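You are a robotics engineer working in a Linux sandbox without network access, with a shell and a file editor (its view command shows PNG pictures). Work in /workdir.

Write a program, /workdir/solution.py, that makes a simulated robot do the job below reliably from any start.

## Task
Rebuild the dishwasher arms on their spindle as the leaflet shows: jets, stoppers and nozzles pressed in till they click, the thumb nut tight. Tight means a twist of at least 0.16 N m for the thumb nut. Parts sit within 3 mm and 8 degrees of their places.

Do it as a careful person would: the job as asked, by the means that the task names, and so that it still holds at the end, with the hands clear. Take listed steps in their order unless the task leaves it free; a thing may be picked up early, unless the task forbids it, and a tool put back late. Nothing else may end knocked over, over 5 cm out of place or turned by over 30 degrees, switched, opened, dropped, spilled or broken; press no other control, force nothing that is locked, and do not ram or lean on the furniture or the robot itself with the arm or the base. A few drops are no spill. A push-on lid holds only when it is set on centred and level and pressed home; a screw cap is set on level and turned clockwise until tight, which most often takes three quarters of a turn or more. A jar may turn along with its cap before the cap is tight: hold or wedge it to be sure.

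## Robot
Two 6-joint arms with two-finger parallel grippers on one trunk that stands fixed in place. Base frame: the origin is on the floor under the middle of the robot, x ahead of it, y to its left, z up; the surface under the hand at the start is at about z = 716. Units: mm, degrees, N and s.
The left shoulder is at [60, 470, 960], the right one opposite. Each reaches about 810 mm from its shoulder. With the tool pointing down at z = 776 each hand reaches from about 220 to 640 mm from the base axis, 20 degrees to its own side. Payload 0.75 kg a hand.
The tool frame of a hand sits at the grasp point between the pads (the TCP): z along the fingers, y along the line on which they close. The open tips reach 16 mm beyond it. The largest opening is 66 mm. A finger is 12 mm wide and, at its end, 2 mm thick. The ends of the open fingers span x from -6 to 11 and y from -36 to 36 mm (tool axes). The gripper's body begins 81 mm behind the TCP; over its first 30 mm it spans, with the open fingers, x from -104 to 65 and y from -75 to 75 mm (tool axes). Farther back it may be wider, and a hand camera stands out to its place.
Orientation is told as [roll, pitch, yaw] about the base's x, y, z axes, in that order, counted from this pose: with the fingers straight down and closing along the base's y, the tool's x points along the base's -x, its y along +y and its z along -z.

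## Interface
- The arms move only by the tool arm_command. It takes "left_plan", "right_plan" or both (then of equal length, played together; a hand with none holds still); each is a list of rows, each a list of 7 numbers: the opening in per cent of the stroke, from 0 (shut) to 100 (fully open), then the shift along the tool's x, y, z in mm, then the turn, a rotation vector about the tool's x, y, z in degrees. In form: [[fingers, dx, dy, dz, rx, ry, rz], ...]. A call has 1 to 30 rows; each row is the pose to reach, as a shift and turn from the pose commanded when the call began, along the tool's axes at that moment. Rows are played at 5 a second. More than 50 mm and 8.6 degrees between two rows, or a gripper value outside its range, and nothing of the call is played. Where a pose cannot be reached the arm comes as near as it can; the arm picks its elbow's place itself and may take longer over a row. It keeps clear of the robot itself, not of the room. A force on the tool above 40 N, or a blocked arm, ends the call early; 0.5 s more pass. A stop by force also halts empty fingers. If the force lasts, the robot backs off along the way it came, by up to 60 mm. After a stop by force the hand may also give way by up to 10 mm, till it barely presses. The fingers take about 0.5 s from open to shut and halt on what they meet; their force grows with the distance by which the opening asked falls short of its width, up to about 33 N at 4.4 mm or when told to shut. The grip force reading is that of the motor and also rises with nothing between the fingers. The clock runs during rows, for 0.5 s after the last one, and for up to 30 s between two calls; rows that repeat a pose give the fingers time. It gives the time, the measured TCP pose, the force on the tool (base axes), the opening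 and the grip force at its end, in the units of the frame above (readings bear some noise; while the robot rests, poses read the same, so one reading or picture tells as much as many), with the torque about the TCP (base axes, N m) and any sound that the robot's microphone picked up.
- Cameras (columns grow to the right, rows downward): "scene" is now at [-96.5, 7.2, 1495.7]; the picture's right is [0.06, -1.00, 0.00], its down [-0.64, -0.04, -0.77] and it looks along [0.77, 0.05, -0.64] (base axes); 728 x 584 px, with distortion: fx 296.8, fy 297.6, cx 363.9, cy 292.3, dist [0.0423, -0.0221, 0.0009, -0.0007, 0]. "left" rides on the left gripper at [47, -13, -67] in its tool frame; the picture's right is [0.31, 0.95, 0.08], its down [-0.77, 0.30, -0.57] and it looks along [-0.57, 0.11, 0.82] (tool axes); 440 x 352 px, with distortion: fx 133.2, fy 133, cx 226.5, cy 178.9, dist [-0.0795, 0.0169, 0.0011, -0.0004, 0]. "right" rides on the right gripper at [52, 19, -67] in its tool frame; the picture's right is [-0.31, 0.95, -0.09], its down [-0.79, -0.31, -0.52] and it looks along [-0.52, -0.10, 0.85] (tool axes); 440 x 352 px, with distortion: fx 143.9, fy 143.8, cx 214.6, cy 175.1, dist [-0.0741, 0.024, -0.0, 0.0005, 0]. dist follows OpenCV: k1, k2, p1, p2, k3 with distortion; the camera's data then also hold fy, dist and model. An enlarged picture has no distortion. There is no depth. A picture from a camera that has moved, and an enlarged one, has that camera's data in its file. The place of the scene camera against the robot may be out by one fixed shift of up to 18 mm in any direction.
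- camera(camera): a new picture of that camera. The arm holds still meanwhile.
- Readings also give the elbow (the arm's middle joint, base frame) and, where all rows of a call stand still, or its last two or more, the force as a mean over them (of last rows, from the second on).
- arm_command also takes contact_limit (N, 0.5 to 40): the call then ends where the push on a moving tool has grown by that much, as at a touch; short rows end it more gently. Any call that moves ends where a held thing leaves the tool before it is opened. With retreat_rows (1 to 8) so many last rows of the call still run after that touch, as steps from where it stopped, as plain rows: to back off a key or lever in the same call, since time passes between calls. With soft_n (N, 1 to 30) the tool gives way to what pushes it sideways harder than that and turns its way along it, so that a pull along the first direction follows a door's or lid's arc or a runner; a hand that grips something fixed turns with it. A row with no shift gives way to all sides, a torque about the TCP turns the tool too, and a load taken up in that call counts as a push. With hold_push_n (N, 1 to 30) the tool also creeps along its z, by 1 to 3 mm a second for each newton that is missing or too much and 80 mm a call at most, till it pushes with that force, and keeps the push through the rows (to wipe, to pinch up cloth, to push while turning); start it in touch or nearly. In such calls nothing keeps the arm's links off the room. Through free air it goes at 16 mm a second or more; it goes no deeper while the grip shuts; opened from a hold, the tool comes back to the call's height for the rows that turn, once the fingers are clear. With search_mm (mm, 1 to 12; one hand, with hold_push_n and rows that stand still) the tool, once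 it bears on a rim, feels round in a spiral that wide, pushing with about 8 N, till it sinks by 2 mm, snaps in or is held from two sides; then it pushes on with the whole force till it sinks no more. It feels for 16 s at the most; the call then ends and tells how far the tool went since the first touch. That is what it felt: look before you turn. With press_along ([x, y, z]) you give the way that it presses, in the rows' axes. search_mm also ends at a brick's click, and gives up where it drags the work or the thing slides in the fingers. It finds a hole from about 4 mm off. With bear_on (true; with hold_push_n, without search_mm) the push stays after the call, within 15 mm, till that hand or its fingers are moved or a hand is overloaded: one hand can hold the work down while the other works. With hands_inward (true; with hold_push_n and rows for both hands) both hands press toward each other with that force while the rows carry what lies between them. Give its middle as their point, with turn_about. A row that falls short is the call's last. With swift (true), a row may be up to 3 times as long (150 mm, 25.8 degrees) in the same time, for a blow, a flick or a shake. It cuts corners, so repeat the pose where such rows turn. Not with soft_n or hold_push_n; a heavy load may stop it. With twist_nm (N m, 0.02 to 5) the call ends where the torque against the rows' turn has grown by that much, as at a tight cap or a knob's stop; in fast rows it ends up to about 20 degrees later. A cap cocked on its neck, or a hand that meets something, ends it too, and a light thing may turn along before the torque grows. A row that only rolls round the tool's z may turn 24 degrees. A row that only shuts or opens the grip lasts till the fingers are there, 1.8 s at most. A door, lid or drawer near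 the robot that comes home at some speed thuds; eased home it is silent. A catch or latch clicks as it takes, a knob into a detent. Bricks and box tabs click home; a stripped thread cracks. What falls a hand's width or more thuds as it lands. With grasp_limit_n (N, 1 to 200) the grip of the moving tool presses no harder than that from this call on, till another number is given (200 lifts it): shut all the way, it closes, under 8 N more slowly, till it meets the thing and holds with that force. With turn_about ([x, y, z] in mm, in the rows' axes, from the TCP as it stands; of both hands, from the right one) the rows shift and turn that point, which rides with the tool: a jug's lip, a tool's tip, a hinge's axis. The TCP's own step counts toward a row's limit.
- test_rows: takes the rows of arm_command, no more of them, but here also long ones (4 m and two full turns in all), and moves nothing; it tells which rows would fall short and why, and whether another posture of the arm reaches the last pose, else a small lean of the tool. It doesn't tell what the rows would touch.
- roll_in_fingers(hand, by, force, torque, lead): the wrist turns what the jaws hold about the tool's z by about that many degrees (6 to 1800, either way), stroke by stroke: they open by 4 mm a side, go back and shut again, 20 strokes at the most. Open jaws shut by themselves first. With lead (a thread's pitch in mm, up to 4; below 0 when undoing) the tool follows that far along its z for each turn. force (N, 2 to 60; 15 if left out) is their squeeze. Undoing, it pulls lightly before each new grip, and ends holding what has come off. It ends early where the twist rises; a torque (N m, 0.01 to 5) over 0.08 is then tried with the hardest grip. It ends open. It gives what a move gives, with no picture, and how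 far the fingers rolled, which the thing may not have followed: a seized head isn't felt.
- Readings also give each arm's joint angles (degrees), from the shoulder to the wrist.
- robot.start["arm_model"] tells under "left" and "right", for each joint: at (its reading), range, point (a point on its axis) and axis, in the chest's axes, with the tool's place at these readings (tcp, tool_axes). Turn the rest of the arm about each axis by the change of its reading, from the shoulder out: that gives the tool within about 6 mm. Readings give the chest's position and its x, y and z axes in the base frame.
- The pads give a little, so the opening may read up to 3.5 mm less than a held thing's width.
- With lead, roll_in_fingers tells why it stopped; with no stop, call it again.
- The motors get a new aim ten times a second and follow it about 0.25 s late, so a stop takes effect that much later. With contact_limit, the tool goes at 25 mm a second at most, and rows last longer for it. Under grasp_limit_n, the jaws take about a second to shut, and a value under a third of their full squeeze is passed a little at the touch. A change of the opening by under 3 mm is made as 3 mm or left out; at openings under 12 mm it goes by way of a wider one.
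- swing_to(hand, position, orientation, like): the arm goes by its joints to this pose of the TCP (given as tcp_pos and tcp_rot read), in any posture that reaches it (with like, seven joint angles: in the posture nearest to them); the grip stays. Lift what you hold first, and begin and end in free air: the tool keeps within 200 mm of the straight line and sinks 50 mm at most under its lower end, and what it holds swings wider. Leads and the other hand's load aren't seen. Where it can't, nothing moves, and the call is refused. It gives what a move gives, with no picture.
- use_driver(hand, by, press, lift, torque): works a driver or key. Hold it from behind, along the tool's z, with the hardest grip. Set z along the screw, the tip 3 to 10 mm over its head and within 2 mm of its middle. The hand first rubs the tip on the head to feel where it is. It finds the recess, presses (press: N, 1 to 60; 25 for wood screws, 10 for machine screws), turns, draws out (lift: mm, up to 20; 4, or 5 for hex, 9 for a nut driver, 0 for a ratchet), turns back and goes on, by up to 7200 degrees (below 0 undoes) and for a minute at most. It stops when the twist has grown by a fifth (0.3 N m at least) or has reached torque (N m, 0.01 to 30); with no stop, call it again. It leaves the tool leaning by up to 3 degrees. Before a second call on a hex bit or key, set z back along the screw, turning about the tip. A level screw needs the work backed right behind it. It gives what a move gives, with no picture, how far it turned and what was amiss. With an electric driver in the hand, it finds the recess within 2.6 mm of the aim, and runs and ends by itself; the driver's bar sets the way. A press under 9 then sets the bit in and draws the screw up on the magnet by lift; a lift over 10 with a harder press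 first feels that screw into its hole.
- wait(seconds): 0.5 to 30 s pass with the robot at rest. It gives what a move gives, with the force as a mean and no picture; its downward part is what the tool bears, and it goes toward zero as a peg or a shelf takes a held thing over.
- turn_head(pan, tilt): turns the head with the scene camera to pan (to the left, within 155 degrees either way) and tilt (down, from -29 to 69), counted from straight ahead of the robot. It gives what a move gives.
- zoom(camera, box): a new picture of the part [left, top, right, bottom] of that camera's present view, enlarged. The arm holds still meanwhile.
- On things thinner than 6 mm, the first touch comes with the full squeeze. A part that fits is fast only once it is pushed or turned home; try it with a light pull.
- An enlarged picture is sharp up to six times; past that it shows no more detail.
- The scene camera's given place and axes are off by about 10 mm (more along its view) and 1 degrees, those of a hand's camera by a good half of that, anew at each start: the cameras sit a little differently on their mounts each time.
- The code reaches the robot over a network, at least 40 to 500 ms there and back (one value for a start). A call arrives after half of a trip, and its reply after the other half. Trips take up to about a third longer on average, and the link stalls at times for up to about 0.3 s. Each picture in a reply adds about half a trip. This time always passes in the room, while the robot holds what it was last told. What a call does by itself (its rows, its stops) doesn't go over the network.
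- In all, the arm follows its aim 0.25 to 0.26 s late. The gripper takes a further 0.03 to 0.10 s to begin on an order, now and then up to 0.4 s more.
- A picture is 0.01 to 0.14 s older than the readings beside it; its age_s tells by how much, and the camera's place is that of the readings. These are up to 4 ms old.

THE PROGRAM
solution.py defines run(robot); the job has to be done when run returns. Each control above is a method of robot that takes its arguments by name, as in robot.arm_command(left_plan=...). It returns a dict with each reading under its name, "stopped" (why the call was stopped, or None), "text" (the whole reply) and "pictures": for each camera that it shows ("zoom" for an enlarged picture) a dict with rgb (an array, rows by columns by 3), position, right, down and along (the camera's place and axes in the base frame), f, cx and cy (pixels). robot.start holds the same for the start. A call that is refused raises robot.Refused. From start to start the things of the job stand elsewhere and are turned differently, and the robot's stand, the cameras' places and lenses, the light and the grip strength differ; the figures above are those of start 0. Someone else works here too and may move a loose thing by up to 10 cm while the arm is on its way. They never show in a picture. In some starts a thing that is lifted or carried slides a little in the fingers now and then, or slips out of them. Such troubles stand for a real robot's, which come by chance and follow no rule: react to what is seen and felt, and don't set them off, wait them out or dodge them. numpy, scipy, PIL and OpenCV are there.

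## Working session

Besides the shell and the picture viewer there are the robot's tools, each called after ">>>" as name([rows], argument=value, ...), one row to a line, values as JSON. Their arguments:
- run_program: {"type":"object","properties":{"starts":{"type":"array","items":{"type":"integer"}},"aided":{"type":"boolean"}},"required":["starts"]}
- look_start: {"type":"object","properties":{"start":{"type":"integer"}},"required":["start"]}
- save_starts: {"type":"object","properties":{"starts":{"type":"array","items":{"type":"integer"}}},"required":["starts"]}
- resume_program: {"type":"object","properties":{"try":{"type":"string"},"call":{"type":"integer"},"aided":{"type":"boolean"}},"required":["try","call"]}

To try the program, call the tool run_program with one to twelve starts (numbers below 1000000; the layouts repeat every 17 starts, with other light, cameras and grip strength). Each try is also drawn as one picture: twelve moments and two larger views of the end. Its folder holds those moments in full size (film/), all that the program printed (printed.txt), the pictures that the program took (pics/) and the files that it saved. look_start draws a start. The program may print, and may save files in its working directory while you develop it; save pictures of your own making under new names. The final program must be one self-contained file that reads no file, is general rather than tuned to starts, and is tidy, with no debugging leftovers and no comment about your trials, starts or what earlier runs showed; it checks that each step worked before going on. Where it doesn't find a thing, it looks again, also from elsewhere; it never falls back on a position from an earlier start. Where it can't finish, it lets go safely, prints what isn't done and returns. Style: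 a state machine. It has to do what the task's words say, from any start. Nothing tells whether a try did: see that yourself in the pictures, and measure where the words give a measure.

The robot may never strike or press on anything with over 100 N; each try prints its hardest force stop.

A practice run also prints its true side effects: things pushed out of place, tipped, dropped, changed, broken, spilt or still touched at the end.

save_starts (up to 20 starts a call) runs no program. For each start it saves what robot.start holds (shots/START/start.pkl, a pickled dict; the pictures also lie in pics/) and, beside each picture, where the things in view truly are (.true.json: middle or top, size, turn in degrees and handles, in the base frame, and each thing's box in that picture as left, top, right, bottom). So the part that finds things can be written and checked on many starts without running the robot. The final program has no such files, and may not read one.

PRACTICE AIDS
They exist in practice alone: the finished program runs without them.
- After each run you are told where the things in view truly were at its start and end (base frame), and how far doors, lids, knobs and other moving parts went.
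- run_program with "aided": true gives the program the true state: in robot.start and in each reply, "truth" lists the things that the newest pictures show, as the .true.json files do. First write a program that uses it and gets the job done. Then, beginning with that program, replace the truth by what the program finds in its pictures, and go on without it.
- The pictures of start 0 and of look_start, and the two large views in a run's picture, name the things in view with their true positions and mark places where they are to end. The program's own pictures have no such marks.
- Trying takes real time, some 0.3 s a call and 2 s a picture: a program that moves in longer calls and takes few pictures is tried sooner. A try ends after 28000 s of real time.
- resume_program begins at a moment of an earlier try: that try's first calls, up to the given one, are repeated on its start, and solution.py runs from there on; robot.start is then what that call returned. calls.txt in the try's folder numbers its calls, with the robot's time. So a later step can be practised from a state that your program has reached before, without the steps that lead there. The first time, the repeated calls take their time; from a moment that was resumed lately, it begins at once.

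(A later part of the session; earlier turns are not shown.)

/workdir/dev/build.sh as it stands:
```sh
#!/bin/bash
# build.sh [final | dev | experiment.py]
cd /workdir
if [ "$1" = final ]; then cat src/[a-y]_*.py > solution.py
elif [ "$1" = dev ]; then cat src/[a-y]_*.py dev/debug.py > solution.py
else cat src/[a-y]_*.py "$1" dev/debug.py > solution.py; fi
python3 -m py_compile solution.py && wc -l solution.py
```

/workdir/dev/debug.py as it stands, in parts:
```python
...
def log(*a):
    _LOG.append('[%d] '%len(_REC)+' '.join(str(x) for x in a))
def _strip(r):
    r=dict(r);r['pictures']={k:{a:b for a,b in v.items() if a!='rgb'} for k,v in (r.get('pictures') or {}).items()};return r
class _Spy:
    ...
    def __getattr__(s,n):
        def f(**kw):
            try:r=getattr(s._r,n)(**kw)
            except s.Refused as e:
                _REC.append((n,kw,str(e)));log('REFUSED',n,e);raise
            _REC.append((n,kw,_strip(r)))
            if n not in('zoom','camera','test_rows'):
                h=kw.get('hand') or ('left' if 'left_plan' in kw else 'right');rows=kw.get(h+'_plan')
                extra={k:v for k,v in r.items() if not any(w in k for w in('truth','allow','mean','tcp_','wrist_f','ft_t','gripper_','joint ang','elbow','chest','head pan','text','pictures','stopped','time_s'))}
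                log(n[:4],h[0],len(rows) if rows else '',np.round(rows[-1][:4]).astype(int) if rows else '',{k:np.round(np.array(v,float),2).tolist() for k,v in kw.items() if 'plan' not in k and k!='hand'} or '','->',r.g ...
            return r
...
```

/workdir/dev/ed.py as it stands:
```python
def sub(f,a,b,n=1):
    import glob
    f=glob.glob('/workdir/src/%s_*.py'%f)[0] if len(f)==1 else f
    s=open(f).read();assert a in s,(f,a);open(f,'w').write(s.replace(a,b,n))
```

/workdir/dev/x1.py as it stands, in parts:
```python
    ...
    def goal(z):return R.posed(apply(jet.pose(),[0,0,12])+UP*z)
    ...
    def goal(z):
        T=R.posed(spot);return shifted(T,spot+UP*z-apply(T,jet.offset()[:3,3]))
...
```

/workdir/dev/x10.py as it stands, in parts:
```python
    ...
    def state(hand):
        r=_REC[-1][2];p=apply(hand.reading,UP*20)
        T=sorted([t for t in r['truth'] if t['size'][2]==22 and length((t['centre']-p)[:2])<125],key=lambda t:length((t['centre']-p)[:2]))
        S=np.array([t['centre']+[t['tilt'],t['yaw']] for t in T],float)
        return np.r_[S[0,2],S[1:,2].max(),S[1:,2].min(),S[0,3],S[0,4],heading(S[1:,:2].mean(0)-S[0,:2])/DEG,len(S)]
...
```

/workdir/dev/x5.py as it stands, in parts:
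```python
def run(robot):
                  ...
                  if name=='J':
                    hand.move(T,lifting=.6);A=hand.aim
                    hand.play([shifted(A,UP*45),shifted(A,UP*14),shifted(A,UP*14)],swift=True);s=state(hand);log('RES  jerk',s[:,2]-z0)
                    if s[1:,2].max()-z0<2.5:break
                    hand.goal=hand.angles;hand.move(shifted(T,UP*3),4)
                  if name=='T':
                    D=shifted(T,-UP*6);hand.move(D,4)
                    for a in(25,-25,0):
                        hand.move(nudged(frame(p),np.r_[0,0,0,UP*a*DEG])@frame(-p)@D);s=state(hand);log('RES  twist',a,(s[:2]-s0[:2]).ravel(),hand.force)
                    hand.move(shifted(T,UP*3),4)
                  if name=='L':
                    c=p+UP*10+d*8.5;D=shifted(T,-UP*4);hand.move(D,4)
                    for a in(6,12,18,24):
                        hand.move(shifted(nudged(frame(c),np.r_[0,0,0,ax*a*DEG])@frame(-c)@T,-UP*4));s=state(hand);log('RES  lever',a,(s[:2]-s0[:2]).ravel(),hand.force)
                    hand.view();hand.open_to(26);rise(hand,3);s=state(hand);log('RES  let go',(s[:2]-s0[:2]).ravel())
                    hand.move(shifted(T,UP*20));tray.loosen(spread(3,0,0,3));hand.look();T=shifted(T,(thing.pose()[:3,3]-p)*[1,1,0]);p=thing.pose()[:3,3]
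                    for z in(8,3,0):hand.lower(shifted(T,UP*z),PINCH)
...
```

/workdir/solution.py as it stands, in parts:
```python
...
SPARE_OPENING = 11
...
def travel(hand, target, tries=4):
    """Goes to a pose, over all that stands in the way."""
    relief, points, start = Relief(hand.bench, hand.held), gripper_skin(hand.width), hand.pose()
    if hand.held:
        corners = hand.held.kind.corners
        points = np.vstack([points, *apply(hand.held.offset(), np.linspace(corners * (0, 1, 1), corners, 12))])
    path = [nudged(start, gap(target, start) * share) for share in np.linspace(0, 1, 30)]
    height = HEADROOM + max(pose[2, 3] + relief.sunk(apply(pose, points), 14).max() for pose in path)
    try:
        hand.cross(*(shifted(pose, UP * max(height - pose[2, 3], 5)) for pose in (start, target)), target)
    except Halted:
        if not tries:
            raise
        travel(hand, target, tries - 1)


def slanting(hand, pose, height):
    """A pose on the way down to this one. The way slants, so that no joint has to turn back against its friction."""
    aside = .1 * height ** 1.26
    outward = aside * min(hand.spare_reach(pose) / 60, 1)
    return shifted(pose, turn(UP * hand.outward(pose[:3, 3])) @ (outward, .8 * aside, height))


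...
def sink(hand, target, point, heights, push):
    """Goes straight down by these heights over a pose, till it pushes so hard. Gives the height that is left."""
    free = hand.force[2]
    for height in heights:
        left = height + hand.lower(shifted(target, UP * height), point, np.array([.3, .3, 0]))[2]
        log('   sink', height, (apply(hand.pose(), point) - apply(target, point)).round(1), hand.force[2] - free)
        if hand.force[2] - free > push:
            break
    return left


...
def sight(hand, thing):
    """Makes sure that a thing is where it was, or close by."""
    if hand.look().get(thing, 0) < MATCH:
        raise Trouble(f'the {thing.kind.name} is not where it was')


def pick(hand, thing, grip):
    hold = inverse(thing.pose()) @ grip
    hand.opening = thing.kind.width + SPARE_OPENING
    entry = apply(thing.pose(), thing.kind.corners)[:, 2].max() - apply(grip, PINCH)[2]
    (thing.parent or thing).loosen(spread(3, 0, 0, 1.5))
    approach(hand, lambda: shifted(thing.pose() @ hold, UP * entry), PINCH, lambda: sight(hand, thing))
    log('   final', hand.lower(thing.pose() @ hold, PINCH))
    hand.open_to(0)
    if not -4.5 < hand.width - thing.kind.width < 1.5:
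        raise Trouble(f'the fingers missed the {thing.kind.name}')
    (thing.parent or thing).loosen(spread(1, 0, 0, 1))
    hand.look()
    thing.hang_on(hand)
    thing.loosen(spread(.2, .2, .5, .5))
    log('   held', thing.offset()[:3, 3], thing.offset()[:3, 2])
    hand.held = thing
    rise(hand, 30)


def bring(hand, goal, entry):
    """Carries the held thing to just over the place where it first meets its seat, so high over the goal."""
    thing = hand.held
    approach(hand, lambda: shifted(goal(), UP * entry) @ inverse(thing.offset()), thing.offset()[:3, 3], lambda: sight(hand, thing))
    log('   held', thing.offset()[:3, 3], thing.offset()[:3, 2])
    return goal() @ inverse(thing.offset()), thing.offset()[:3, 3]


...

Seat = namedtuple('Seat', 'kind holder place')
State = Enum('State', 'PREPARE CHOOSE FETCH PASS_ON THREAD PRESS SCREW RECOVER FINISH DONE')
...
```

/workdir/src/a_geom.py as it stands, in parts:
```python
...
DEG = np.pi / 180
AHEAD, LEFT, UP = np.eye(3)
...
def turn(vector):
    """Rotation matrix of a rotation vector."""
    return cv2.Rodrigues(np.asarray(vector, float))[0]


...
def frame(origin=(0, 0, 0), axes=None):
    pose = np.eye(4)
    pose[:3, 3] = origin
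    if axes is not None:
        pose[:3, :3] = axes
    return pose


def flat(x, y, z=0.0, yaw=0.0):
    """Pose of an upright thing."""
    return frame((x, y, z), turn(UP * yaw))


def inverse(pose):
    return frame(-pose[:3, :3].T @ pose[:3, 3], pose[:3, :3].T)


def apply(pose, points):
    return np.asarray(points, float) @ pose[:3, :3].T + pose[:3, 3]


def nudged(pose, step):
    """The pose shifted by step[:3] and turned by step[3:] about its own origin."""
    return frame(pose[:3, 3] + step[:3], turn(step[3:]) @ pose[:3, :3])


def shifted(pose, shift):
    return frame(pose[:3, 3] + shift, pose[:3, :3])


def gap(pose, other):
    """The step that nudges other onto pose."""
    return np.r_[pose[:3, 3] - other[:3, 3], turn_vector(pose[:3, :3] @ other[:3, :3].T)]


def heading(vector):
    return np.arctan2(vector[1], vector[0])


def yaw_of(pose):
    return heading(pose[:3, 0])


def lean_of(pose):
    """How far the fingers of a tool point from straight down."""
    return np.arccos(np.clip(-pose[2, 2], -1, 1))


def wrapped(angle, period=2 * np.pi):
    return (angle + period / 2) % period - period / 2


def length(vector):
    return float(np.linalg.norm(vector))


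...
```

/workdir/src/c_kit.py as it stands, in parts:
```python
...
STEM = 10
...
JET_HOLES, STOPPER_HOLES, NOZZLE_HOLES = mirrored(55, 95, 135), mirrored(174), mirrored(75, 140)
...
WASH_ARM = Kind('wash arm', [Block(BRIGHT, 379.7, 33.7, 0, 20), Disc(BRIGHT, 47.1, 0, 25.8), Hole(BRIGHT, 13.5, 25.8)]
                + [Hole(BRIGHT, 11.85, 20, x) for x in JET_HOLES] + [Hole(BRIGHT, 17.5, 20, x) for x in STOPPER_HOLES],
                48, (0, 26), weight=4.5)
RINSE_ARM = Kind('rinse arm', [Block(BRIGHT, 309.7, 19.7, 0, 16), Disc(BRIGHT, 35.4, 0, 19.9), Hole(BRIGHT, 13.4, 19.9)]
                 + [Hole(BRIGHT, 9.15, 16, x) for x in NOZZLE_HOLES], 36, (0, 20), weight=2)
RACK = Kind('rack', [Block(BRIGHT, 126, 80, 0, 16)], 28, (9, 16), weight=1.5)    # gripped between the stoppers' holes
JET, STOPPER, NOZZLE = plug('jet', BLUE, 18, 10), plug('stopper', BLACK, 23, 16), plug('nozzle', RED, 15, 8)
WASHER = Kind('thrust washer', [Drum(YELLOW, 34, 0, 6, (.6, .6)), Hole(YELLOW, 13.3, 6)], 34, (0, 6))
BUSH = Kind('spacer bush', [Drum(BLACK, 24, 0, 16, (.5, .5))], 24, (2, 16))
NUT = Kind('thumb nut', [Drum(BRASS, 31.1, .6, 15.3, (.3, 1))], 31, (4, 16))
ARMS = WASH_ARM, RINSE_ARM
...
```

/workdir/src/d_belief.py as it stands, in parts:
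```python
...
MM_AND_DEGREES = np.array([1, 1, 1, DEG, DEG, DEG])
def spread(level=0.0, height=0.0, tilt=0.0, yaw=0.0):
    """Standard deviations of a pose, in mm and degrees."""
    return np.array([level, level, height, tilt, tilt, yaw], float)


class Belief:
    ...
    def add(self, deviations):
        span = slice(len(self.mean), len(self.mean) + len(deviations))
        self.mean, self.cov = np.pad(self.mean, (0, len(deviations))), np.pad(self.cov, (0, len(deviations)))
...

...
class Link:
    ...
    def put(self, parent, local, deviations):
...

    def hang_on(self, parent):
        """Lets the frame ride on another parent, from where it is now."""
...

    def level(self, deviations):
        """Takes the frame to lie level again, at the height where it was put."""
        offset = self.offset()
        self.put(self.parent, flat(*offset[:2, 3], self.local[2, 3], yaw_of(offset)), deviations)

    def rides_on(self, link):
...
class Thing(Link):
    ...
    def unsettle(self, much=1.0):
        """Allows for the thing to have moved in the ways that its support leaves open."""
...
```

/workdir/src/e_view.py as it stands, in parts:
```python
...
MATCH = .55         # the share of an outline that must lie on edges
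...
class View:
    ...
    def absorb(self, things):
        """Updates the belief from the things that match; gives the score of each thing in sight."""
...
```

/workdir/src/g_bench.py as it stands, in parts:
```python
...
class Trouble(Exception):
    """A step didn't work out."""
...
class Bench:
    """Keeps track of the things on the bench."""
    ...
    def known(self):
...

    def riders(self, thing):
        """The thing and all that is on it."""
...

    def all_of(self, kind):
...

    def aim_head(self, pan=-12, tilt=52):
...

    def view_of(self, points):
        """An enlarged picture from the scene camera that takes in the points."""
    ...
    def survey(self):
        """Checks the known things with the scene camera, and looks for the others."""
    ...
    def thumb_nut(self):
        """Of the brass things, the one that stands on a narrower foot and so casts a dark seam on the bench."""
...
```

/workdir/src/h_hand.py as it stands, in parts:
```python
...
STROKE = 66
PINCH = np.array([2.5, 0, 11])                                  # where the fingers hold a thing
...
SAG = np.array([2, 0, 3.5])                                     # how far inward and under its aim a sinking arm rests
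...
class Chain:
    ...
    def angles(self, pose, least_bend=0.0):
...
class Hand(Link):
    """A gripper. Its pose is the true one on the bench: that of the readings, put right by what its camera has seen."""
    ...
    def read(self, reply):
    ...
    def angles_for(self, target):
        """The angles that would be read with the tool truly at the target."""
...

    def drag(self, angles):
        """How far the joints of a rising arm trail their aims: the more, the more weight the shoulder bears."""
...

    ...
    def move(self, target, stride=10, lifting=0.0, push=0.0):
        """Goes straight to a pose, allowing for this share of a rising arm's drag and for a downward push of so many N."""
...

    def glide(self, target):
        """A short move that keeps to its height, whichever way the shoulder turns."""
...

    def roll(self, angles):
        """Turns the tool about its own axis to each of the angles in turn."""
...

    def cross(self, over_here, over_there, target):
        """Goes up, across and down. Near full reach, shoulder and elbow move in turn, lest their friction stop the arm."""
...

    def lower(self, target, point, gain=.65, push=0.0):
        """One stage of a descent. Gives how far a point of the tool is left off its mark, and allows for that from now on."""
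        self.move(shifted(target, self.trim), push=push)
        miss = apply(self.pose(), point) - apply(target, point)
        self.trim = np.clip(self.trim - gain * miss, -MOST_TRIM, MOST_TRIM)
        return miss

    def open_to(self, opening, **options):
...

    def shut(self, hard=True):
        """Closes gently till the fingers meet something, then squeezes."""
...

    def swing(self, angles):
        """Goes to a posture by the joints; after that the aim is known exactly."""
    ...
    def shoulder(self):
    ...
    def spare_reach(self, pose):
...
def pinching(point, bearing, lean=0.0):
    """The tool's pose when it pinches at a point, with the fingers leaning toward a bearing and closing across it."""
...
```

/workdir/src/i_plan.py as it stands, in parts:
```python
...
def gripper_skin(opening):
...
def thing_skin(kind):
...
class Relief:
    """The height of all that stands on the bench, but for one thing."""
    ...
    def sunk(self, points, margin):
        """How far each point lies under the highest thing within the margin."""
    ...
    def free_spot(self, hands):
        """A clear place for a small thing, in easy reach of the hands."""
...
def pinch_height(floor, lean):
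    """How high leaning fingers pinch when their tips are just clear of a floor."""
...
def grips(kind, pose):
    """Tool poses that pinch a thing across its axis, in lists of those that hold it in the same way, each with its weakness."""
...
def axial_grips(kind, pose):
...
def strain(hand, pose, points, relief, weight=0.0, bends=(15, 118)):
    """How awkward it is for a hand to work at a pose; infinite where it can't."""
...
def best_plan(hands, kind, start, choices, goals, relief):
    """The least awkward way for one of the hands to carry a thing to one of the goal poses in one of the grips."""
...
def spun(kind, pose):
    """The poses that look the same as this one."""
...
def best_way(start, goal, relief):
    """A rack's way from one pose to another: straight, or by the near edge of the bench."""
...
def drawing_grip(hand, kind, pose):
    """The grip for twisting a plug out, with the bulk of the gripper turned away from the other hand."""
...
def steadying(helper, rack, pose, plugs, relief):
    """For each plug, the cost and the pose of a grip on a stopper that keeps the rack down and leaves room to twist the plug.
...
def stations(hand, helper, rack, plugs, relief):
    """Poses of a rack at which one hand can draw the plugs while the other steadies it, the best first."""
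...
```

```bash
cd /workdir && cat > src/j_moves.py <<'E'
# ---------------------------------------------------------------- handling things

HEADROOM = 20
HOVER, *STAGES = 58, 42, 28, 17, 9, 3
LEVEL_GAIN = np.array([.3, .3, 0])


def travel(hand, target, tries=4):
    """Goes to a pose, over all that stands in the way."""
    relief, points, start = Relief(hand.bench, hand.held), gripper_skin(hand.width), hand.pose()
    if hand.held:
        points = np.vstack([points, apply(hand.held.offset(), thing_skin(hand.held.kind))])
    path = [nudged(start, gap(target, start) * share) for share in np.linspace(0, 1, 30)]
    height = HEADROOM + max(pose[2, 3] + relief.sunk(apply(pose, points), 14).max() for pose in path)
    over_here, over_there = (shifted(pose, UP * max(height - pose[2, 3], 5)) for pose in (start, target))
    try:
        if min(hand.angles[4], hand.angles_for(target)[4]) < 0:
            hand.flip(shifted(over_here, UP * 40), shifted(over_there, UP * 40), target)
        else:
            hand.cross(over_here, over_there, target)
    except Halted:
        if not tries:
            raise
        travel(hand, target, tries - 1)


def park(hand):
    if length(hand.angles - hand.home) > 15 * DEG:
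        travel(hand, hand.parent.pose() @ hand.chain.pose(hand.home))


def rise(hand, height):
    hand.move(shifted(hand.pose(), UP * height), min(height / 2, 15), lifting=1)


def sight(hand, *things):
    """Makes sure that things are where they are believed to be, or close by."""
    view = hand.view()
    scores = view.absorb(list(hand.fingers.values()) + hand.bench.known())
    for thing in things:
        if scores.get(thing, 0) < MATCH:
            thing.unsettle(10)
            if view.absorb(hand.bench.riders(thing)).get(thing, 0) < MATCH:
                raise Trouble(f'the {thing.kind.name} is not where it was')


def slanting(hand, pose, height):
    """A pose on the way down to this one. The way slants, so that no joint has to turn back against its friction."""
    aside = .1 * height ** 1.26
    outward = aside * min(hand.spare_reach(pose) / 60, 1)
    return shifted(pose, turn(UP * hand.outward(pose[:3, 3])) @ (outward, .8 * aside * hand.side, height))


def approach(hand, target, point, *watched):
    """Brings a point of the tool to just over its place at the pose that target() gives, and watches things on the way."""
    travel(hand, slanting(hand, target(), HOVER))
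    for height in STAGES:
        first = height == STAGES[0]
        hand.lower(slanting(hand, target(), height), point, .9 if first else np.array([.5, .5, .35]))
        for thing in watched:
            thing.unsettle(3 if first else .1)
        sight(hand, *watched)
        log('   stage', height, (apply(hand.pose(), point) - apply(slanting(hand, target(), height), point)).round(1))


def sink(hand, target, point, heights, push):
    """Goes straight down by these heights over a pose, till it pushes so hard. Gives the height that is left."""
    free = hand.force[2]
    for height in heights:
        left = height + hand.lower(shifted(target, UP * height), point, LEVEL_GAIN)[2]
        log('   sink', height, (apply(hand.pose(), point) - apply(target, point)).round(1), round(hand.force[2] - free, 1))
        if hand.force[2] - free > push:
            break
    return left


def surround(hand, thing, hold, opening, top):
    """Goes down with open fingers till the tool has the pose hold on a thing; top is the height at which they get to it."""
    hand.opening = opening
    entry = top - apply(thing.pose() @ hold, PINCH)[2]
    approach(hand, lambda: shifted(thing.pose() @ hold, UP * entry), PINCH, thing)
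    miss = hand.lower(thing.pose() @ hold, PINCH)
    log('   final', miss.round(1))
    if length(miss) > 5:
        raise Trouble(f'the fingers did not get round the {thing.kind.name}')


def grasp(hand, thing, hold):
    surround(hand, thing, hold, thing.kind.width + SPARE_OPENING, apply(thing.pose(), thing.kind.corners)[:, 2].max())
    hand.shut()
    if abs(hand.width - thing.kind.width) > 6:
        raise Trouble(f'the fingers missed the {thing.kind.name}')


def pick(hand, thing, hold):
    grasp(hand, thing, hold)
    thing.unsettle(1.5)
    sight(hand, thing)
    thing.hang_on(hand)
    thing.unsettle()
    hand.held = thing
    log('   held', thing.offset()[:3, 3], thing.offset()[:3, 2])


def comes_free(hand, rack, seat):
    """Whether the rack has stayed on the bench, now that the hand has lifted the plug from this seat."""
    places = [(rack, None, flat(*rack.pose()[:2, 3], 0, yaw_of(rack.pose())), spread(4, 0, 0, 3)),
              (rack, None, hand.held.pose() @ inverse(seat), spread(3, 3, 3, 3))]
    if not hand.bench.choose(places, [hand.view(1.2)], MATCH):
        raise Trouble('the rack is not where it was')
    log('RES clearance', apply(inverse(rack.pose() @ seat), hand.held.pose()[:3, 3]), rack.pose()[2])
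    return apply(inverse(rack.pose() @ seat), hand.held.pose()[:3, 3])[2] > STEM - 2


def bring(hand, goal, entry, *watched):
    """Carries the held thing to just over the place where it first meets its seat, so high over the goal."""
    thing = hand.held
    approach(hand, lambda: shifted(goal(), UP * entry) @ inverse(thing.offset()), thing.offset()[:3, 3], thing, *watched)
    log('   held', thing.offset()[:3, 3], thing.offset()[:3, 2])
    return goal() @ inverse(thing.offset()), thing.offset()[:3, 3]


def slide(hand, way, hold, height):
    """Takes a rack along a way, so high over the bench top; hold is the tool's pose on the rack."""
    for first, last in zip(way, way[1:]):
        step = gap(last, first)
        for share in np.linspace(0, 1, int(length(step[:3]) / 35 + length(step[3:]) / (25 * DEG)) + 2)[1:]:
            hand.glide(shifted(nudged(first, step * share), UP * height) @ hold)
            log('   slide', (gap(hand.pose() @ inverse(hold), nudged(first, step * share)) / MM_AND_DEGREES).round(1))


def let_go(hand, opening):
    """Takes the load off the arm, then opens the fingers."""
    hand.move(hand.pose(), lifting=.35)
    hand.open_to(opening)
    hand.held = None


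def release(hand, parent, local, deviations):
    """Leaves the held thing on a parent. Tells whether it shows there."""
    thing = hand.held
    let_go(hand, thing.kind.width + SPARE_OPENING)
    thing.put(parent, local, deviations)
    rise(hand, 30)
    sight(hand, thing)


E
cat > src/k_job.py <<'E'
# ---------------------------------------------------------------- the job

SHAFT_TOP, STUD_TOP = 105, 113
RELAY_COST = 4
ALIGNED = .7 * DEG
TIGHT = .3          # N m
MOST_TROUBLES = 8   # with one part

Seat = namedtuple('Seat', 'kind holder place')
State = Enum('State', 'PREPARE CHOOSE FETCH SHIFT_RACK DRAW PASS_ON THREAD PRESS SCREW RETURN_RACK ALIGN RECOVER FINISH DONE')


class Job:
    """The state machine. Each state is a method that gives the next state; any trouble leads to RECOVER."""

    def __init__(self, robot):
        self.robot = robot
        self.bench = bench = Bench(robot)
        self.hands = [Hand(bench, 'right'), Hand(bench, 'left')]
        self.seats = [Seat(WASHER, bench.spindle, (0, 0, 35)),
                      Seat(WASH_ARM, bench.spindle, (0, 0, 41)),
                      *[Seat(JET, bench.wash_arm, (x, 0, 10)) for x in JET_HOLES],
                      *[Seat(STOPPER, bench.wash_arm, (x, 0, 10)) for x in STOPPER_HOLES],
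                      Seat(BUSH, bench.spindle, (0, 0, 67)),
                      Seat(RINSE_ARM, bench.spindle, (0, 0, 83)),
                      *[Seat(NOZZLE, bench.rinse_arm, (x, 0, 6)) for x in NOZZLE_HOLES],
                      Seat(NUT, bench.spindle, (0, 0, 103))]
        self.fitted = {}        # seat: thing
        self.tight = set()      # (rack, kind of plug) that don't part by themselves
        self.homes = {}         # rack that was shifted: its first pose, and the web between its stoppers' holes
        self.troubles = 0
        self.seat = self.thing = self.plan = None
        self.state = State.PREPARE

    def run(self):
        while self.state is not State.DONE:
            try:
                self.state = getattr(self, self.state.name.lower())()
            except (Trouble, self.robot.Refused):
                self.troubles += 1
                self.state = State.RECOVER if self.troubles < 3 else State.DONE

    def other(self, hand):
        return self.hands[hand is self.hands[0]]

    def prepare(self):
        for hand in self.hands:
            hand.swing(hand.home)
        self.bench.aim_head()
        self.bench.survey()
        for hand in self.hands:
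            spot = min((rack.pose()[:3, 3] for rack in self.bench.all_of(RACK)), key=lambda spot: length(spot - hand.shoulder()))
            for height, lean, swing, hand.opening in ((110, 0, 0, 60), (70, 20, 35, 35), (60, 0, -35, 45)):
                hand.move(pinching(spot + UP * height, hand.outward(spot) + swing * DEG, lean * DEG))
                view = hand.view()
                view.absorb(list(hand.fingers.values()))
                view.absorb(self.bench.known())
            park(hand)
        return State.CHOOSE

    def choose(self):
        """Picks the next seat in the leaflet's order, a part for it and a way to get it there."""
        seats = [seat for seat in self.seats if seat not in self.fitted]
        kind = seats[0].kind if seats else None
        if kind in (NUT, None):
            if self.homes:
                return State.RETURN_RACK
            if self.skewed():
                return State.ALIGN
        if not seats:
            return State.FINISH
        self.seat = min((seat for seat in seats if seat.kind is kind), key=lambda seat: apply(seat.holder.pose(), seat.place)[1])
        loose = [thing for thing in self.bench.all_of(kind) if thing not in self.fitted.values()]
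        self.thing = self.bench.thumb_nut() if kind is NUT else min(loose, key=lambda thing: thing.pose()[1, 3], default=None)
        if not self.thing:
            raise Trouble(f'no {kind.name} is in sight')
        if (self.thing.parent, kind) in self.tight:
            return State.DRAW
        self.plan_carry(self.hands, self.thing.pose(), list(grips(kind, self.thing.pose())))
        return State.FETCH

    def plan_carry(self, hands, start, choices):
        """Plans to take the part to its seat or, where that is awkward, to a spot from which it is easy."""
        kind, relief = self.thing.kind, Relief(self.bench, self.thing)
        goals, spot = spun(kind, self.seat.holder.pose() @ frame(self.seat.place)), relief.free_spot(self.hands)
        fitting = axial_grips if kind is NUT else grips
        self.plan = best_plan(hands, kind, start, axial_grips(kind, start) if kind is NUT else choices, goals, relief)
        log('PLAN', kind.name, self.seat.place, round(self.plan.cost, 1), self.plan.hand and (self.plan.hand.name, round(lean_of(start @ self.plan.hold) / DEG)))
        if self.plan.cost > RELAY_COST and kind not in ARMS:
            first = best_plan(hands, kind, start, choices, spun(kind, spot), relief)
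            second = best_plan(self.hands, kind, spot, fitting(kind, spot), goals, relief)
            if first.cost + second.cost + RELAY_COST < self.plan.cost:
                self.plan, self.seat = first, None
                log('RELAY', round(first.cost, 1), round(second.cost, 1), first.hand.name, round(lean_of(start @ first.hold) / DEG), spot[:2, 3])
        if not self.plan.hand:
            raise Trouble(f'there is no way to grip the {kind.name}')

    def delivery(self):
        if not self.seat:
            return State.PASS_ON
        return State.SCREW if self.seat.kind is NUT else State.THREAD if self.seat.holder is self.bench.spindle else State.PRESS

    def fetch(self):
        """Picks the part up. A plug that brings its rack along is set down again."""
        hand, thing, rack, seat = self.plan.hand, self.thing, self.thing.parent, self.thing.local
        park(self.other(hand))
        pick(hand, thing, self.plan.hold)
        if rack:
            rise(hand, STEM + 6)
            if not comes_free(hand, rack, seat):
                self.tight.add((rack, thing.kind))
                self.set_rack_down(hand, rack, seat)
                return State.CHOOSE
            rack.level(spread(1, 0, 0, 1))
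        rise(hand, 25)
        return self.delivery()

    def set_rack_down(self, hand, rack, seat):
        plug = hand.held
        pose = plug.pose() @ inverse(seat)
        rack.put(None, flat(*pose[:2, 3], 0, yaw_of(pose)), spread(4, 0, 0, 4))
        hand.trim = turn(UP * hand.angles[0]) @ SAG
        sink(hand, rack.pose() @ seat @ inverse(plug.offset()), plug.offset()[:3, 3], (8, 4, 1, -2, -5), 4)
        release(hand, rack, seat, spread(.5, 1, 1))

    def shift_rack(self):
        """Takes a rack by a tight plug to where both hands get at it."""
        plug, rack, seat = self.thing, self.thing.parent, self.thing.local
        hand, relief = self.drawer(rack), Relief(self.bench, rack)
        plugs = [thing for thing in self.bench.all_of(plug.kind) if thing.parent is rack]
        choices = [(weakness, [grip]) for weakness, alike in grips(plug.kind, plug.pose()) for grip in alike]
        around = Relief(self.bench, plug)
        plans = (best_plan([hand], plug.kind, plug.pose(), choices, [station @ seat], around)
                 for station in stations(hand, self.other(hand), rack, plugs, relief))
        plan = next((plan for plan in plans if plan.hand), None)
        if not plan:
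            raise Trouble('there is no room to work on the rack')
        web = np.mean([thing.local[:3, 3] for thing in self.bench.all_of(STOPPER) if thing.parent is rack], 0) * AHEAD
        self.homes.setdefault(rack, (rack.pose(), web))
        park(self.other(hand))
        pick(hand, plug, plan.hold)
        way = best_way(rack.pose(), plan.goal @ inverse(seat), relief)
        rise(hand, 6)
        slide(hand, way, seat @ inverse(plug.offset()), 7)
        self.set_rack_down(hand, rack, seat)
        return State.CHOOSE

    def drawer(self, rack):
        """The hand on whose side the rack belongs."""
        home = self.homes[rack][0] if rack in self.homes else rack.pose()
        return min(self.hands, key=lambda hand: length(home[:3, 3] - hand.shoulder()) - 150 * hand.side)

    def draw(self):
        """Twists a tight plug out while the other hand keeps the rack down."""
        plug, rack, seat = self.thing, self.thing.parent, self.thing.local
        hand = self.drawer(rack)
        helper = self.other(hand)
        _, anchor, grip = steadying(helper, rack, rack.pose(), [plug], Relief(self.bench, rack))[plug]
        if not anchor or rack not in self.homes:
            return State.SHIFT_RACK
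        steady = inverse(anchor.pose()) @ grip
        park(helper)
        pick(hand, plug, inverse(plug.pose()) @ drawing_grip(hand, plug.kind, plug.pose()))
        self.job = hand, helper, anchor, steady, rack, seat
        return State.STEADY

    def steady(self):
        hand, helper, anchor, steady, rack, seat = self.job
        grasp(helper, anchor, steady)
        helper.move(helper.pose(), push=20)
        return State.TWIST

    def twist(self):
        hand, helper, anchor, steady, rack, seat = self.job
        start = hand.pose()
        for height in range(1, STEM + 5):
            hand.move(shifted(start, UP * height), lifting=1)
            hand.roll([TWIST, -TWIST, 0])
            log('RES twist', height, round(hand.pose()[2, 3] - start[2, 3], 1), hand.force.round(), helper.force.round(), _state(hand))
        let_go(helper, anchor.kind.width + SPARE_OPENING)
        rise(helper, 25)
        park(helper)
        if not comes_free(hand, rack, seat):
            self.set_rack_down(hand, rack, seat)
            raise Trouble('the jet is stuck')
        rack.level(spread(1, 0, 0, 1))
        rise(hand, 25)
        hand.held.unsettle(6)
        sight(hand, hand.held)
        self.plan_carry([hand], self.thing.pose(), [(0, [hand.pose()])])
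        return self.delivery()

    def pass_on(self):
        """Stands the part on a free spot."""
        hand, thing = self.plan.hand, self.thing
        sink(hand, *bring(hand, lambda: self.plan.goal, 0), (-1, -4, -7), 3)
        release(hand, None, flat(*thing.pose()[:2, 3]), spread(2))
        return State.CHOOSE

    def seated(self):
        """The part's pose on its holder when it is in its seat."""
        return flat(*self.seat.place, yaw_of(inverse(self.seat.holder.pose()) @ self.plan.goal))

    def tick_off(self):
        self.fitted[self.seat], self.troubles = self.thing, 0
        return State.CHOOSE

    def thread(self):
        """Lowers the part over the spindle."""
        hand, spindle, local = self.plan.hand, self.seat.holder, self.seated()
        entry = SHAFT_TOP - local[2, 3]
        heights = [entry - 2, *np.linspace(entry - 8, 0, int(entry / 10) + 1), -3, -6]
        if sink(hand, *bring(hand, lambda: spindle.pose() @ local, entry), heights, 7) > 3:
            raise Trouble(f'the {self.thing.kind.name} is stuck on the spindle')
        release(hand, spindle, local, spread(.5, .5, .3, 3))
        return self.tick_off()

    def press(self):
        """Sets the plug into its hole and pushes till it clicks."""
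        hand, arm, local = self.plan.hand, self.seat.holder, self.seated()
        target, point = bring(hand, lambda: arm.pose() @ local, STEM, arm)
        hand.heard = ''
        if sink(hand, target, point, (9, 6, 3, 0), 6) > 6:
            raise Trouble(f'the {self.thing.kind.name} missed its hole')
        for push in range(5, 36, 5):
            miss = hand.lower(target, point, LEVEL_GAIN, push)
            log('   push', push, miss.round(1), hand.force)
            if hand.heard:
                break
        else:
            raise Trouble(f'the {self.thing.kind.name} does not click')
        log('RES pressed', push, miss.round(1), hand.heard)
        arm.level(spread(.3, .2, .3, 2))
        release(hand, arm, local, spread(.3, .5, .5))
        return self.tick_off()

    def screw(self):
        """Sets the nut on its stud and turns it tight."""
        hand, spindle, local = self.plan.hand, self.seat.holder, self.seated()
        sink(hand, *bring(hand, lambda: spindle.pose() @ local, STUD_TOP - local[2, 3]), np.arange(9, -8, -2), 7)
        for _ in range(4):
            reply = hand.read(self.robot.roll_in_fingers(hand=hand.name, by=720, force=15, torque=TIGHT, lead=1))
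            log('RES', reply['text'][:400].replace('\n', ' '))
            if reply['stopped']:
                break
        hand.aim, hand.goal, hand.held, hand.opening = hand.reading, hand.angles, None, 45
        self.thing.put(spindle, local, spread(.5, 2, .5))
        rise(hand, 40)
        sight(hand, self.thing)
        return self.tick_off()

    def return_rack(self):
        """Slides an emptied rack back to where it stood, with the fingers in the stoppers' holes."""
        rack, (home, web) = next(iter(self.homes.items()))
        relief = Relief(self.bench, rack)
        choices = [(0, [rack.pose() @ pinching(web + UP * pinch_height(RACK.grip[0], 0), bearing)]) for bearing in (0, np.pi)]
        plan = best_plan(self.hands, RACK, rack.pose(), choices, [home], relief)
        if not plan.hand:
            raise Trouble('the rack is out of reach')
        hand = plan.hand
        park(self.other(hand))
        pick(hand, rack, plan.hold)
        slide(hand, best_way(rack.pose(), home, relief), inverse(rack.offset()), 0)
        release(hand, None, flat(*rack.pose()[:2, 3], 0, yaw_of(rack.pose())), spread(3, 0, 0, 3))
        miss = gap(rack.pose(), home)
        log('RES rack back', (miss / MM_AND_DEGREES).round(1))
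        if length(miss[:3]) < 20 and length(miss[3:]) < 12 * DEG:
            del self.homes[rack]
        return State.CHOOSE

    def skewed(self):
        """The spray arms that don't lie along the spindle's plate."""
        arms = [self.bench.wash_arm, self.bench.rinse_arm]
        for hand in self.hands:
            park(hand)
        for arm in arms:
            arm.unsettle(5)
        self.bench.view_of(apply(arms[0].pose(), WASH_ARM.corners) * (1, 1, 1.3)).absorb(self.bench.riders(self.bench.spindle))
        log('RES skew', [round(wrapped(yaw_of(arm.offset()), np.pi) / DEG, 1) for arm in arms])
        return [arm for arm in arms if abs(wrapped(yaw_of(arm.offset()), np.pi)) > ALIGNED]

    def align(self):
        """Shuts the fingers round the place where an arm's end belongs, which brings it there."""
        arm = self.skewed()[0]
        bar, skew = arm.kind.solids[0], wrapped(yaw_of(arm.offset()), np.pi)
        end, most = bar.high[0] - 7, (STROKE / 2 - bar.high[1] - 5) / bar.high[0]
        holds = [flat(0, 0, 0, -np.clip(skew, -most, most)) @ pinching((side * end, 0, bar.high[2] - 5), bearing)
                 for side in (-1, 1) for bearing in (0, np.pi)]
        relief = Relief(self.bench, self.bench.spindle)
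        hand, hold = min(itertools.product(self.hands, holds),
                         key=lambda way: strain(way[0], arm.pose() @ way[1], gripper_skin(STROKE), relief))
        surround(hand, arm, hold, STROKE, arm.pose()[2, 3] + bar.high[2])
        hand.shut(hard=False)
        hand.open_to(STROKE)
        arm.put(arm.parent, arm.offset() @ flat(0, 0, 0, -np.clip(skew, -most, most)), spread(.3, .2, .3, 2))
        rise(hand, 40)
        sight(hand, arm)
        return State.CHOOSE

    def recover(self):
        for hand in self.hands:
            if hand.held:
                return State.DONE
            hand.open_to(max(hand.opening, hand.width + SPARE_OPENING))
            park(hand)
        self.bench.survey()
        return State.CHOOSE

    def finish(self):
        return State.DONE


def run(robot):
    Job(robot).run()
E
python3 - <<'E'
import sys;sys.path.insert(0,'dev')
from ed import sub
sub('k','SHIFT_RACK DRAW ','SHIFT_RACK DRAW STEADY TWIST ')
sub('h','''    def lower(self''','''    def flip(self, over_here, over_there, target):
        """Goes up, across and down, where the wrist is bent upward at one end of the way."""
        self.move(over_here, 25, lifting=1)
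        across = self.angles_for(over_there)
        self.swing(across - self.drag(across))
        self.move(target, 25)
        self.trim = turn(UP * across[0]) @ SAG

    def lower(self''')
sub('d','''    def level(self, deviations):
        """Takes the frame to lie level again, at the height where it was put."""
        offset = self.offset()
        self.put(self.parent, flat(*offset[:2, 3], self.local[2, 3], yaw_of(offset)), deviations)
''','''    def level(self, deviations):
        """Takes the frame to lie level again: on the bench top, or at the height where it was put on its parent."""
        offset = self.offset()
        self.put(self.parent, flat(*offset[:2, 3], self.local[2, 3] if self.parent else 0, yaw_of(offset)), deviations)
''')
sub('dev/debug.py','def _strip(','''def _state(hand):
    r=_REC[-1][2];p=apply(hand.reading,UP*20)
    T=sorted([t for t in r.get('truth',[]) if t['size'][2]==22 and length((t['centre']-p)[:2])<125],key=lambda t:length((t['centre']-p)[:2]))
    if len(T)<2:return ''
    S=np.array([t['centre']+[t['tilt'],t['yaw']] for t in T],float)
    return np.r_[S[:,2]-S[:,2].min(),S[0,3],S[0,4],heading(S[1:,:2].mean(0)-S[0,:2])/DEG].astype(int)
def _strip(''')
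sub('dev/debug.py',"and k!='hand'}","and k not in('hand','like')}")
E
dev/build.sh dev
```

```text
1797 solution.py
```

>>> run_program(starts=[16,1], aided=true)

```text
start 16: the program ran to its end; ended at 281 s after 249 calls; force stops 0; side effects: arm nozzle rack is still touched; arm plug2 is still touched; picture: runs/029_start16/film.png
truly, at the start (base frame, mm): thrust washer middle [630.0, 163.0, 729.0], turned -107.0 degrees; wash arm middle [556.0, -108.0, 739.0], turned -87.0 degrees; spacer bush middle [522.0, 267.0, 734.0], turned -75.0 degrees; rinse arm middle [607.0, -57.0, 736.0], turned -89.0 degrees; wash jet middle [360.0, 196.0, 743.0], turned 104.0 degrees; wash jet middle [390.0, -333.0, 743.0], turned 129.0 degrees; wash jet middle [364.0, -390.0, 743.0], turned 3.0 degrees; wash jet middle [343.0, 156.0, 743.0], turned -109.0 degrees; wash jet middle [443.0, 162.0, 743.0], turned 9.0 degrees; wash jet middle [406.0, -374.0, 743.0], turned 95.0 degrees; clean-out stopper middle [432.0, -317.0, 743.0], turned -134.0 degrees; clean-out stopper middle [448.0, -358.0, 743.0], turned -44.0 degrees; rinse nozzle middle [348.0, -349.0, 743.0], turned 106.0 degrees; rinse nozzle middle [402.0, 179.0, 743.0], turned -152.0 degrees; rinse nozzle middle [385.0, 138.0, 743.0], turned -132.0 degrees; rinse nozzle middle [426.0, 121.0, 743.0], turned -32.0 degrees
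truly, at the end (base frame, mm): thrust washer middle [475.0, -102.0, 764.0], turned -160.0 degrees; wash arm middle [475.0, -102.0, 780.0], turned -84.0 degrees; spacer bush middle [522.0, 267.0, 734.0], turned -75.0 degrees; rinse arm middle [607.0, -57.0, 736.0], turned -89.0 degrees; wash jet middle [360.0, 196.0, 743.0], turned 104.0 degrees; wash jet middle [327.0, -67.0, 743.0], turned -133.0 degrees; wash jet middle [388.0, -82.0, 745.0], turned 48.0 degrees; wash jet middle [343.0, 156.0, 743.0], turned -109.0 degrees; wash jet middle [443.0, 162.0, 743.0], turned 9.0 degrees; wash jet middle [364.0, -44.0, 743.0], turned -163.0 degrees; clean-out stopper middle [303.0, -29.0, 743.0], turned -73.0 degrees; clean-out stopper middle [340.0, -5.0, 743.0], turned 31.0 degrees; rinse nozzle middle [350.0, -105.0, 743.0], turned -165.0 degrees; rinse nozzle middle [402.0, 179.0, 743.0], turned -152.0 degrees; rinse nozzle middle [385.0, 138.0, 743.0], turned -132.0 degrees; rinse nozzle middle [426.0, 121.0, 743.0], turned -32.0 degrees

start 1: the program ran to its end; ended at 136 s after 101 calls; force stops 0; side effects: arm washer is still touched; picture: runs/029_start1/film.png
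truly, at the start (base frame, mm): thrust washer middle [511.0, 231.0, 723.0], turned -70.0 degrees; wash arm middle [538.0, -88.0, 733.0], turned -73.0 degrees; spacer bush middle [569.0, 195.0, 728.0], turned -101.0 degrees; rinse arm middle [612.0, -88.0, 730.0], turned -84.0 degrees; wash jet middle [317.0, 130.0, 737.0], turned -48.0 degrees; wash jet middle [336.0, -385.0, 737.0], turned 130.0 degrees; wash jet middle [346.0, 164.0, 737.0], turned -126.0 degrees; wash jet middle [352.0, -426.0, 737.0], turned -171.0 degrees; wash jet middle [375.0, 198.0, 737.0], turned 43.0 degrees; wash jet middle [409.0, 170.0, 737.0], turned -74.0 degrees; clean-out stopper middle [419.0, -352.0, 737.0], turned -22.0 degrees; clean-out stopper middle [435.0, -392.0, 737.0], turned 76.0 degrees; rinse nozzle middle [351.0, 101.0, 737.0], turned 58.0 degrees; rinse nozzle middle [380.0, 136.0, 737.0], turned 24.0 degrees; rinse nozzle middle [377.0, -368.0, 737.0], turned -78.0 degrees; rinse nozzle middle [394.0, -409.0, 737.0], turned -51.0 degrees
truly, at the end (base frame, mm): thrust washer middle [467.0, -95.0, 761.0], turned -125.0 degrees; wash arm middle [538.0, -88.0, 733.0], turned -73.0 degrees; spacer bush middle [569.0, 195.0, 728.0], turned -101.0 degrees; rinse arm middle [612.0, -88.0, 730.0], turned -84.0 degrees; wash jet middle [317.0, 130.0, 737.0], turned -48.0 degrees; wash jet middle [336.0, -385.0, 737.0], turned 130.0 degrees; wash jet middle [346.0, 164.0, 737.0], turned -126.0 degrees; wash jet middle [352.0, -426.0, 737.0], turned -171.0 degrees; wash jet middle [375.0, 198.0, 737.0], turned 43.0 degrees; wash jet middle [409.0, 170.0, 737.0], turned -74.0 degrees; clean-out stopper middle [419.0, -352.0, 737.0], turned -22.0 degrees; clean-out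 stopper middle [435.0, -392.0, 737.0], turned 76.0 degrees; rinse nozzle middle [351.0, 101.0, 737.0], turned 58.0 degrees; rinse nozzle middle [380.0, 136.0, 737.0], turned 24.0 degrees; rinse nozzle middle [377.0, -368.0, 737.0], turned -78.0 degrees; rinse nozzle middle [394.0, -409.0, 737.0], turned -51.0 degrees
```

```bash
cd /workdir && dev/sm 029
```

```text
029_start1
[27] PLAN thrust washer (0 0 35) 15.6 ('left' 35)
[27] RELAY 0.2 0.6 left 0 [290 -10.]
[60] PLAN thrust washer (0 0 35) 0.6 ('right' 5)
[101] TROUBLE the thrust washer is stuck on the spindle
029_start16
[27] PLAN thrust washer (0 0 35) 13.4 ('left' 40)
[27] RELAY 5.3 0.3 left 25 [290 18.]
[63] PLAN thrust washer (0 0 35) 0.3 ('right' 5)
[107] PLAN wash arm (0 0 41) 11 ('right' 30)
[149] PLAN jet (135 0 10) 0 ('right' 0)
[166] clearance [0.0 -0.0 0.4] [0.0 0 1 14.7]
[171] stations [39.4 39.6 40.7] 116
[243] twist 1 2 [8 10 -8.] [1 1 21.] [1 0 0 0 0 0 1 102 146]
[245] twist 2 2.9 [12 12 -7.] [1 1 21.] [1 0 0 0 0 0 1 72 146]
[247] twist 3 3.7 [9 11 -9.] [1 1 21.] [1 0 0 0 0 0 0 69 147]
[249] TROUBLE the right arm stopped in row 14 (right hand): the held thing left the tool
```

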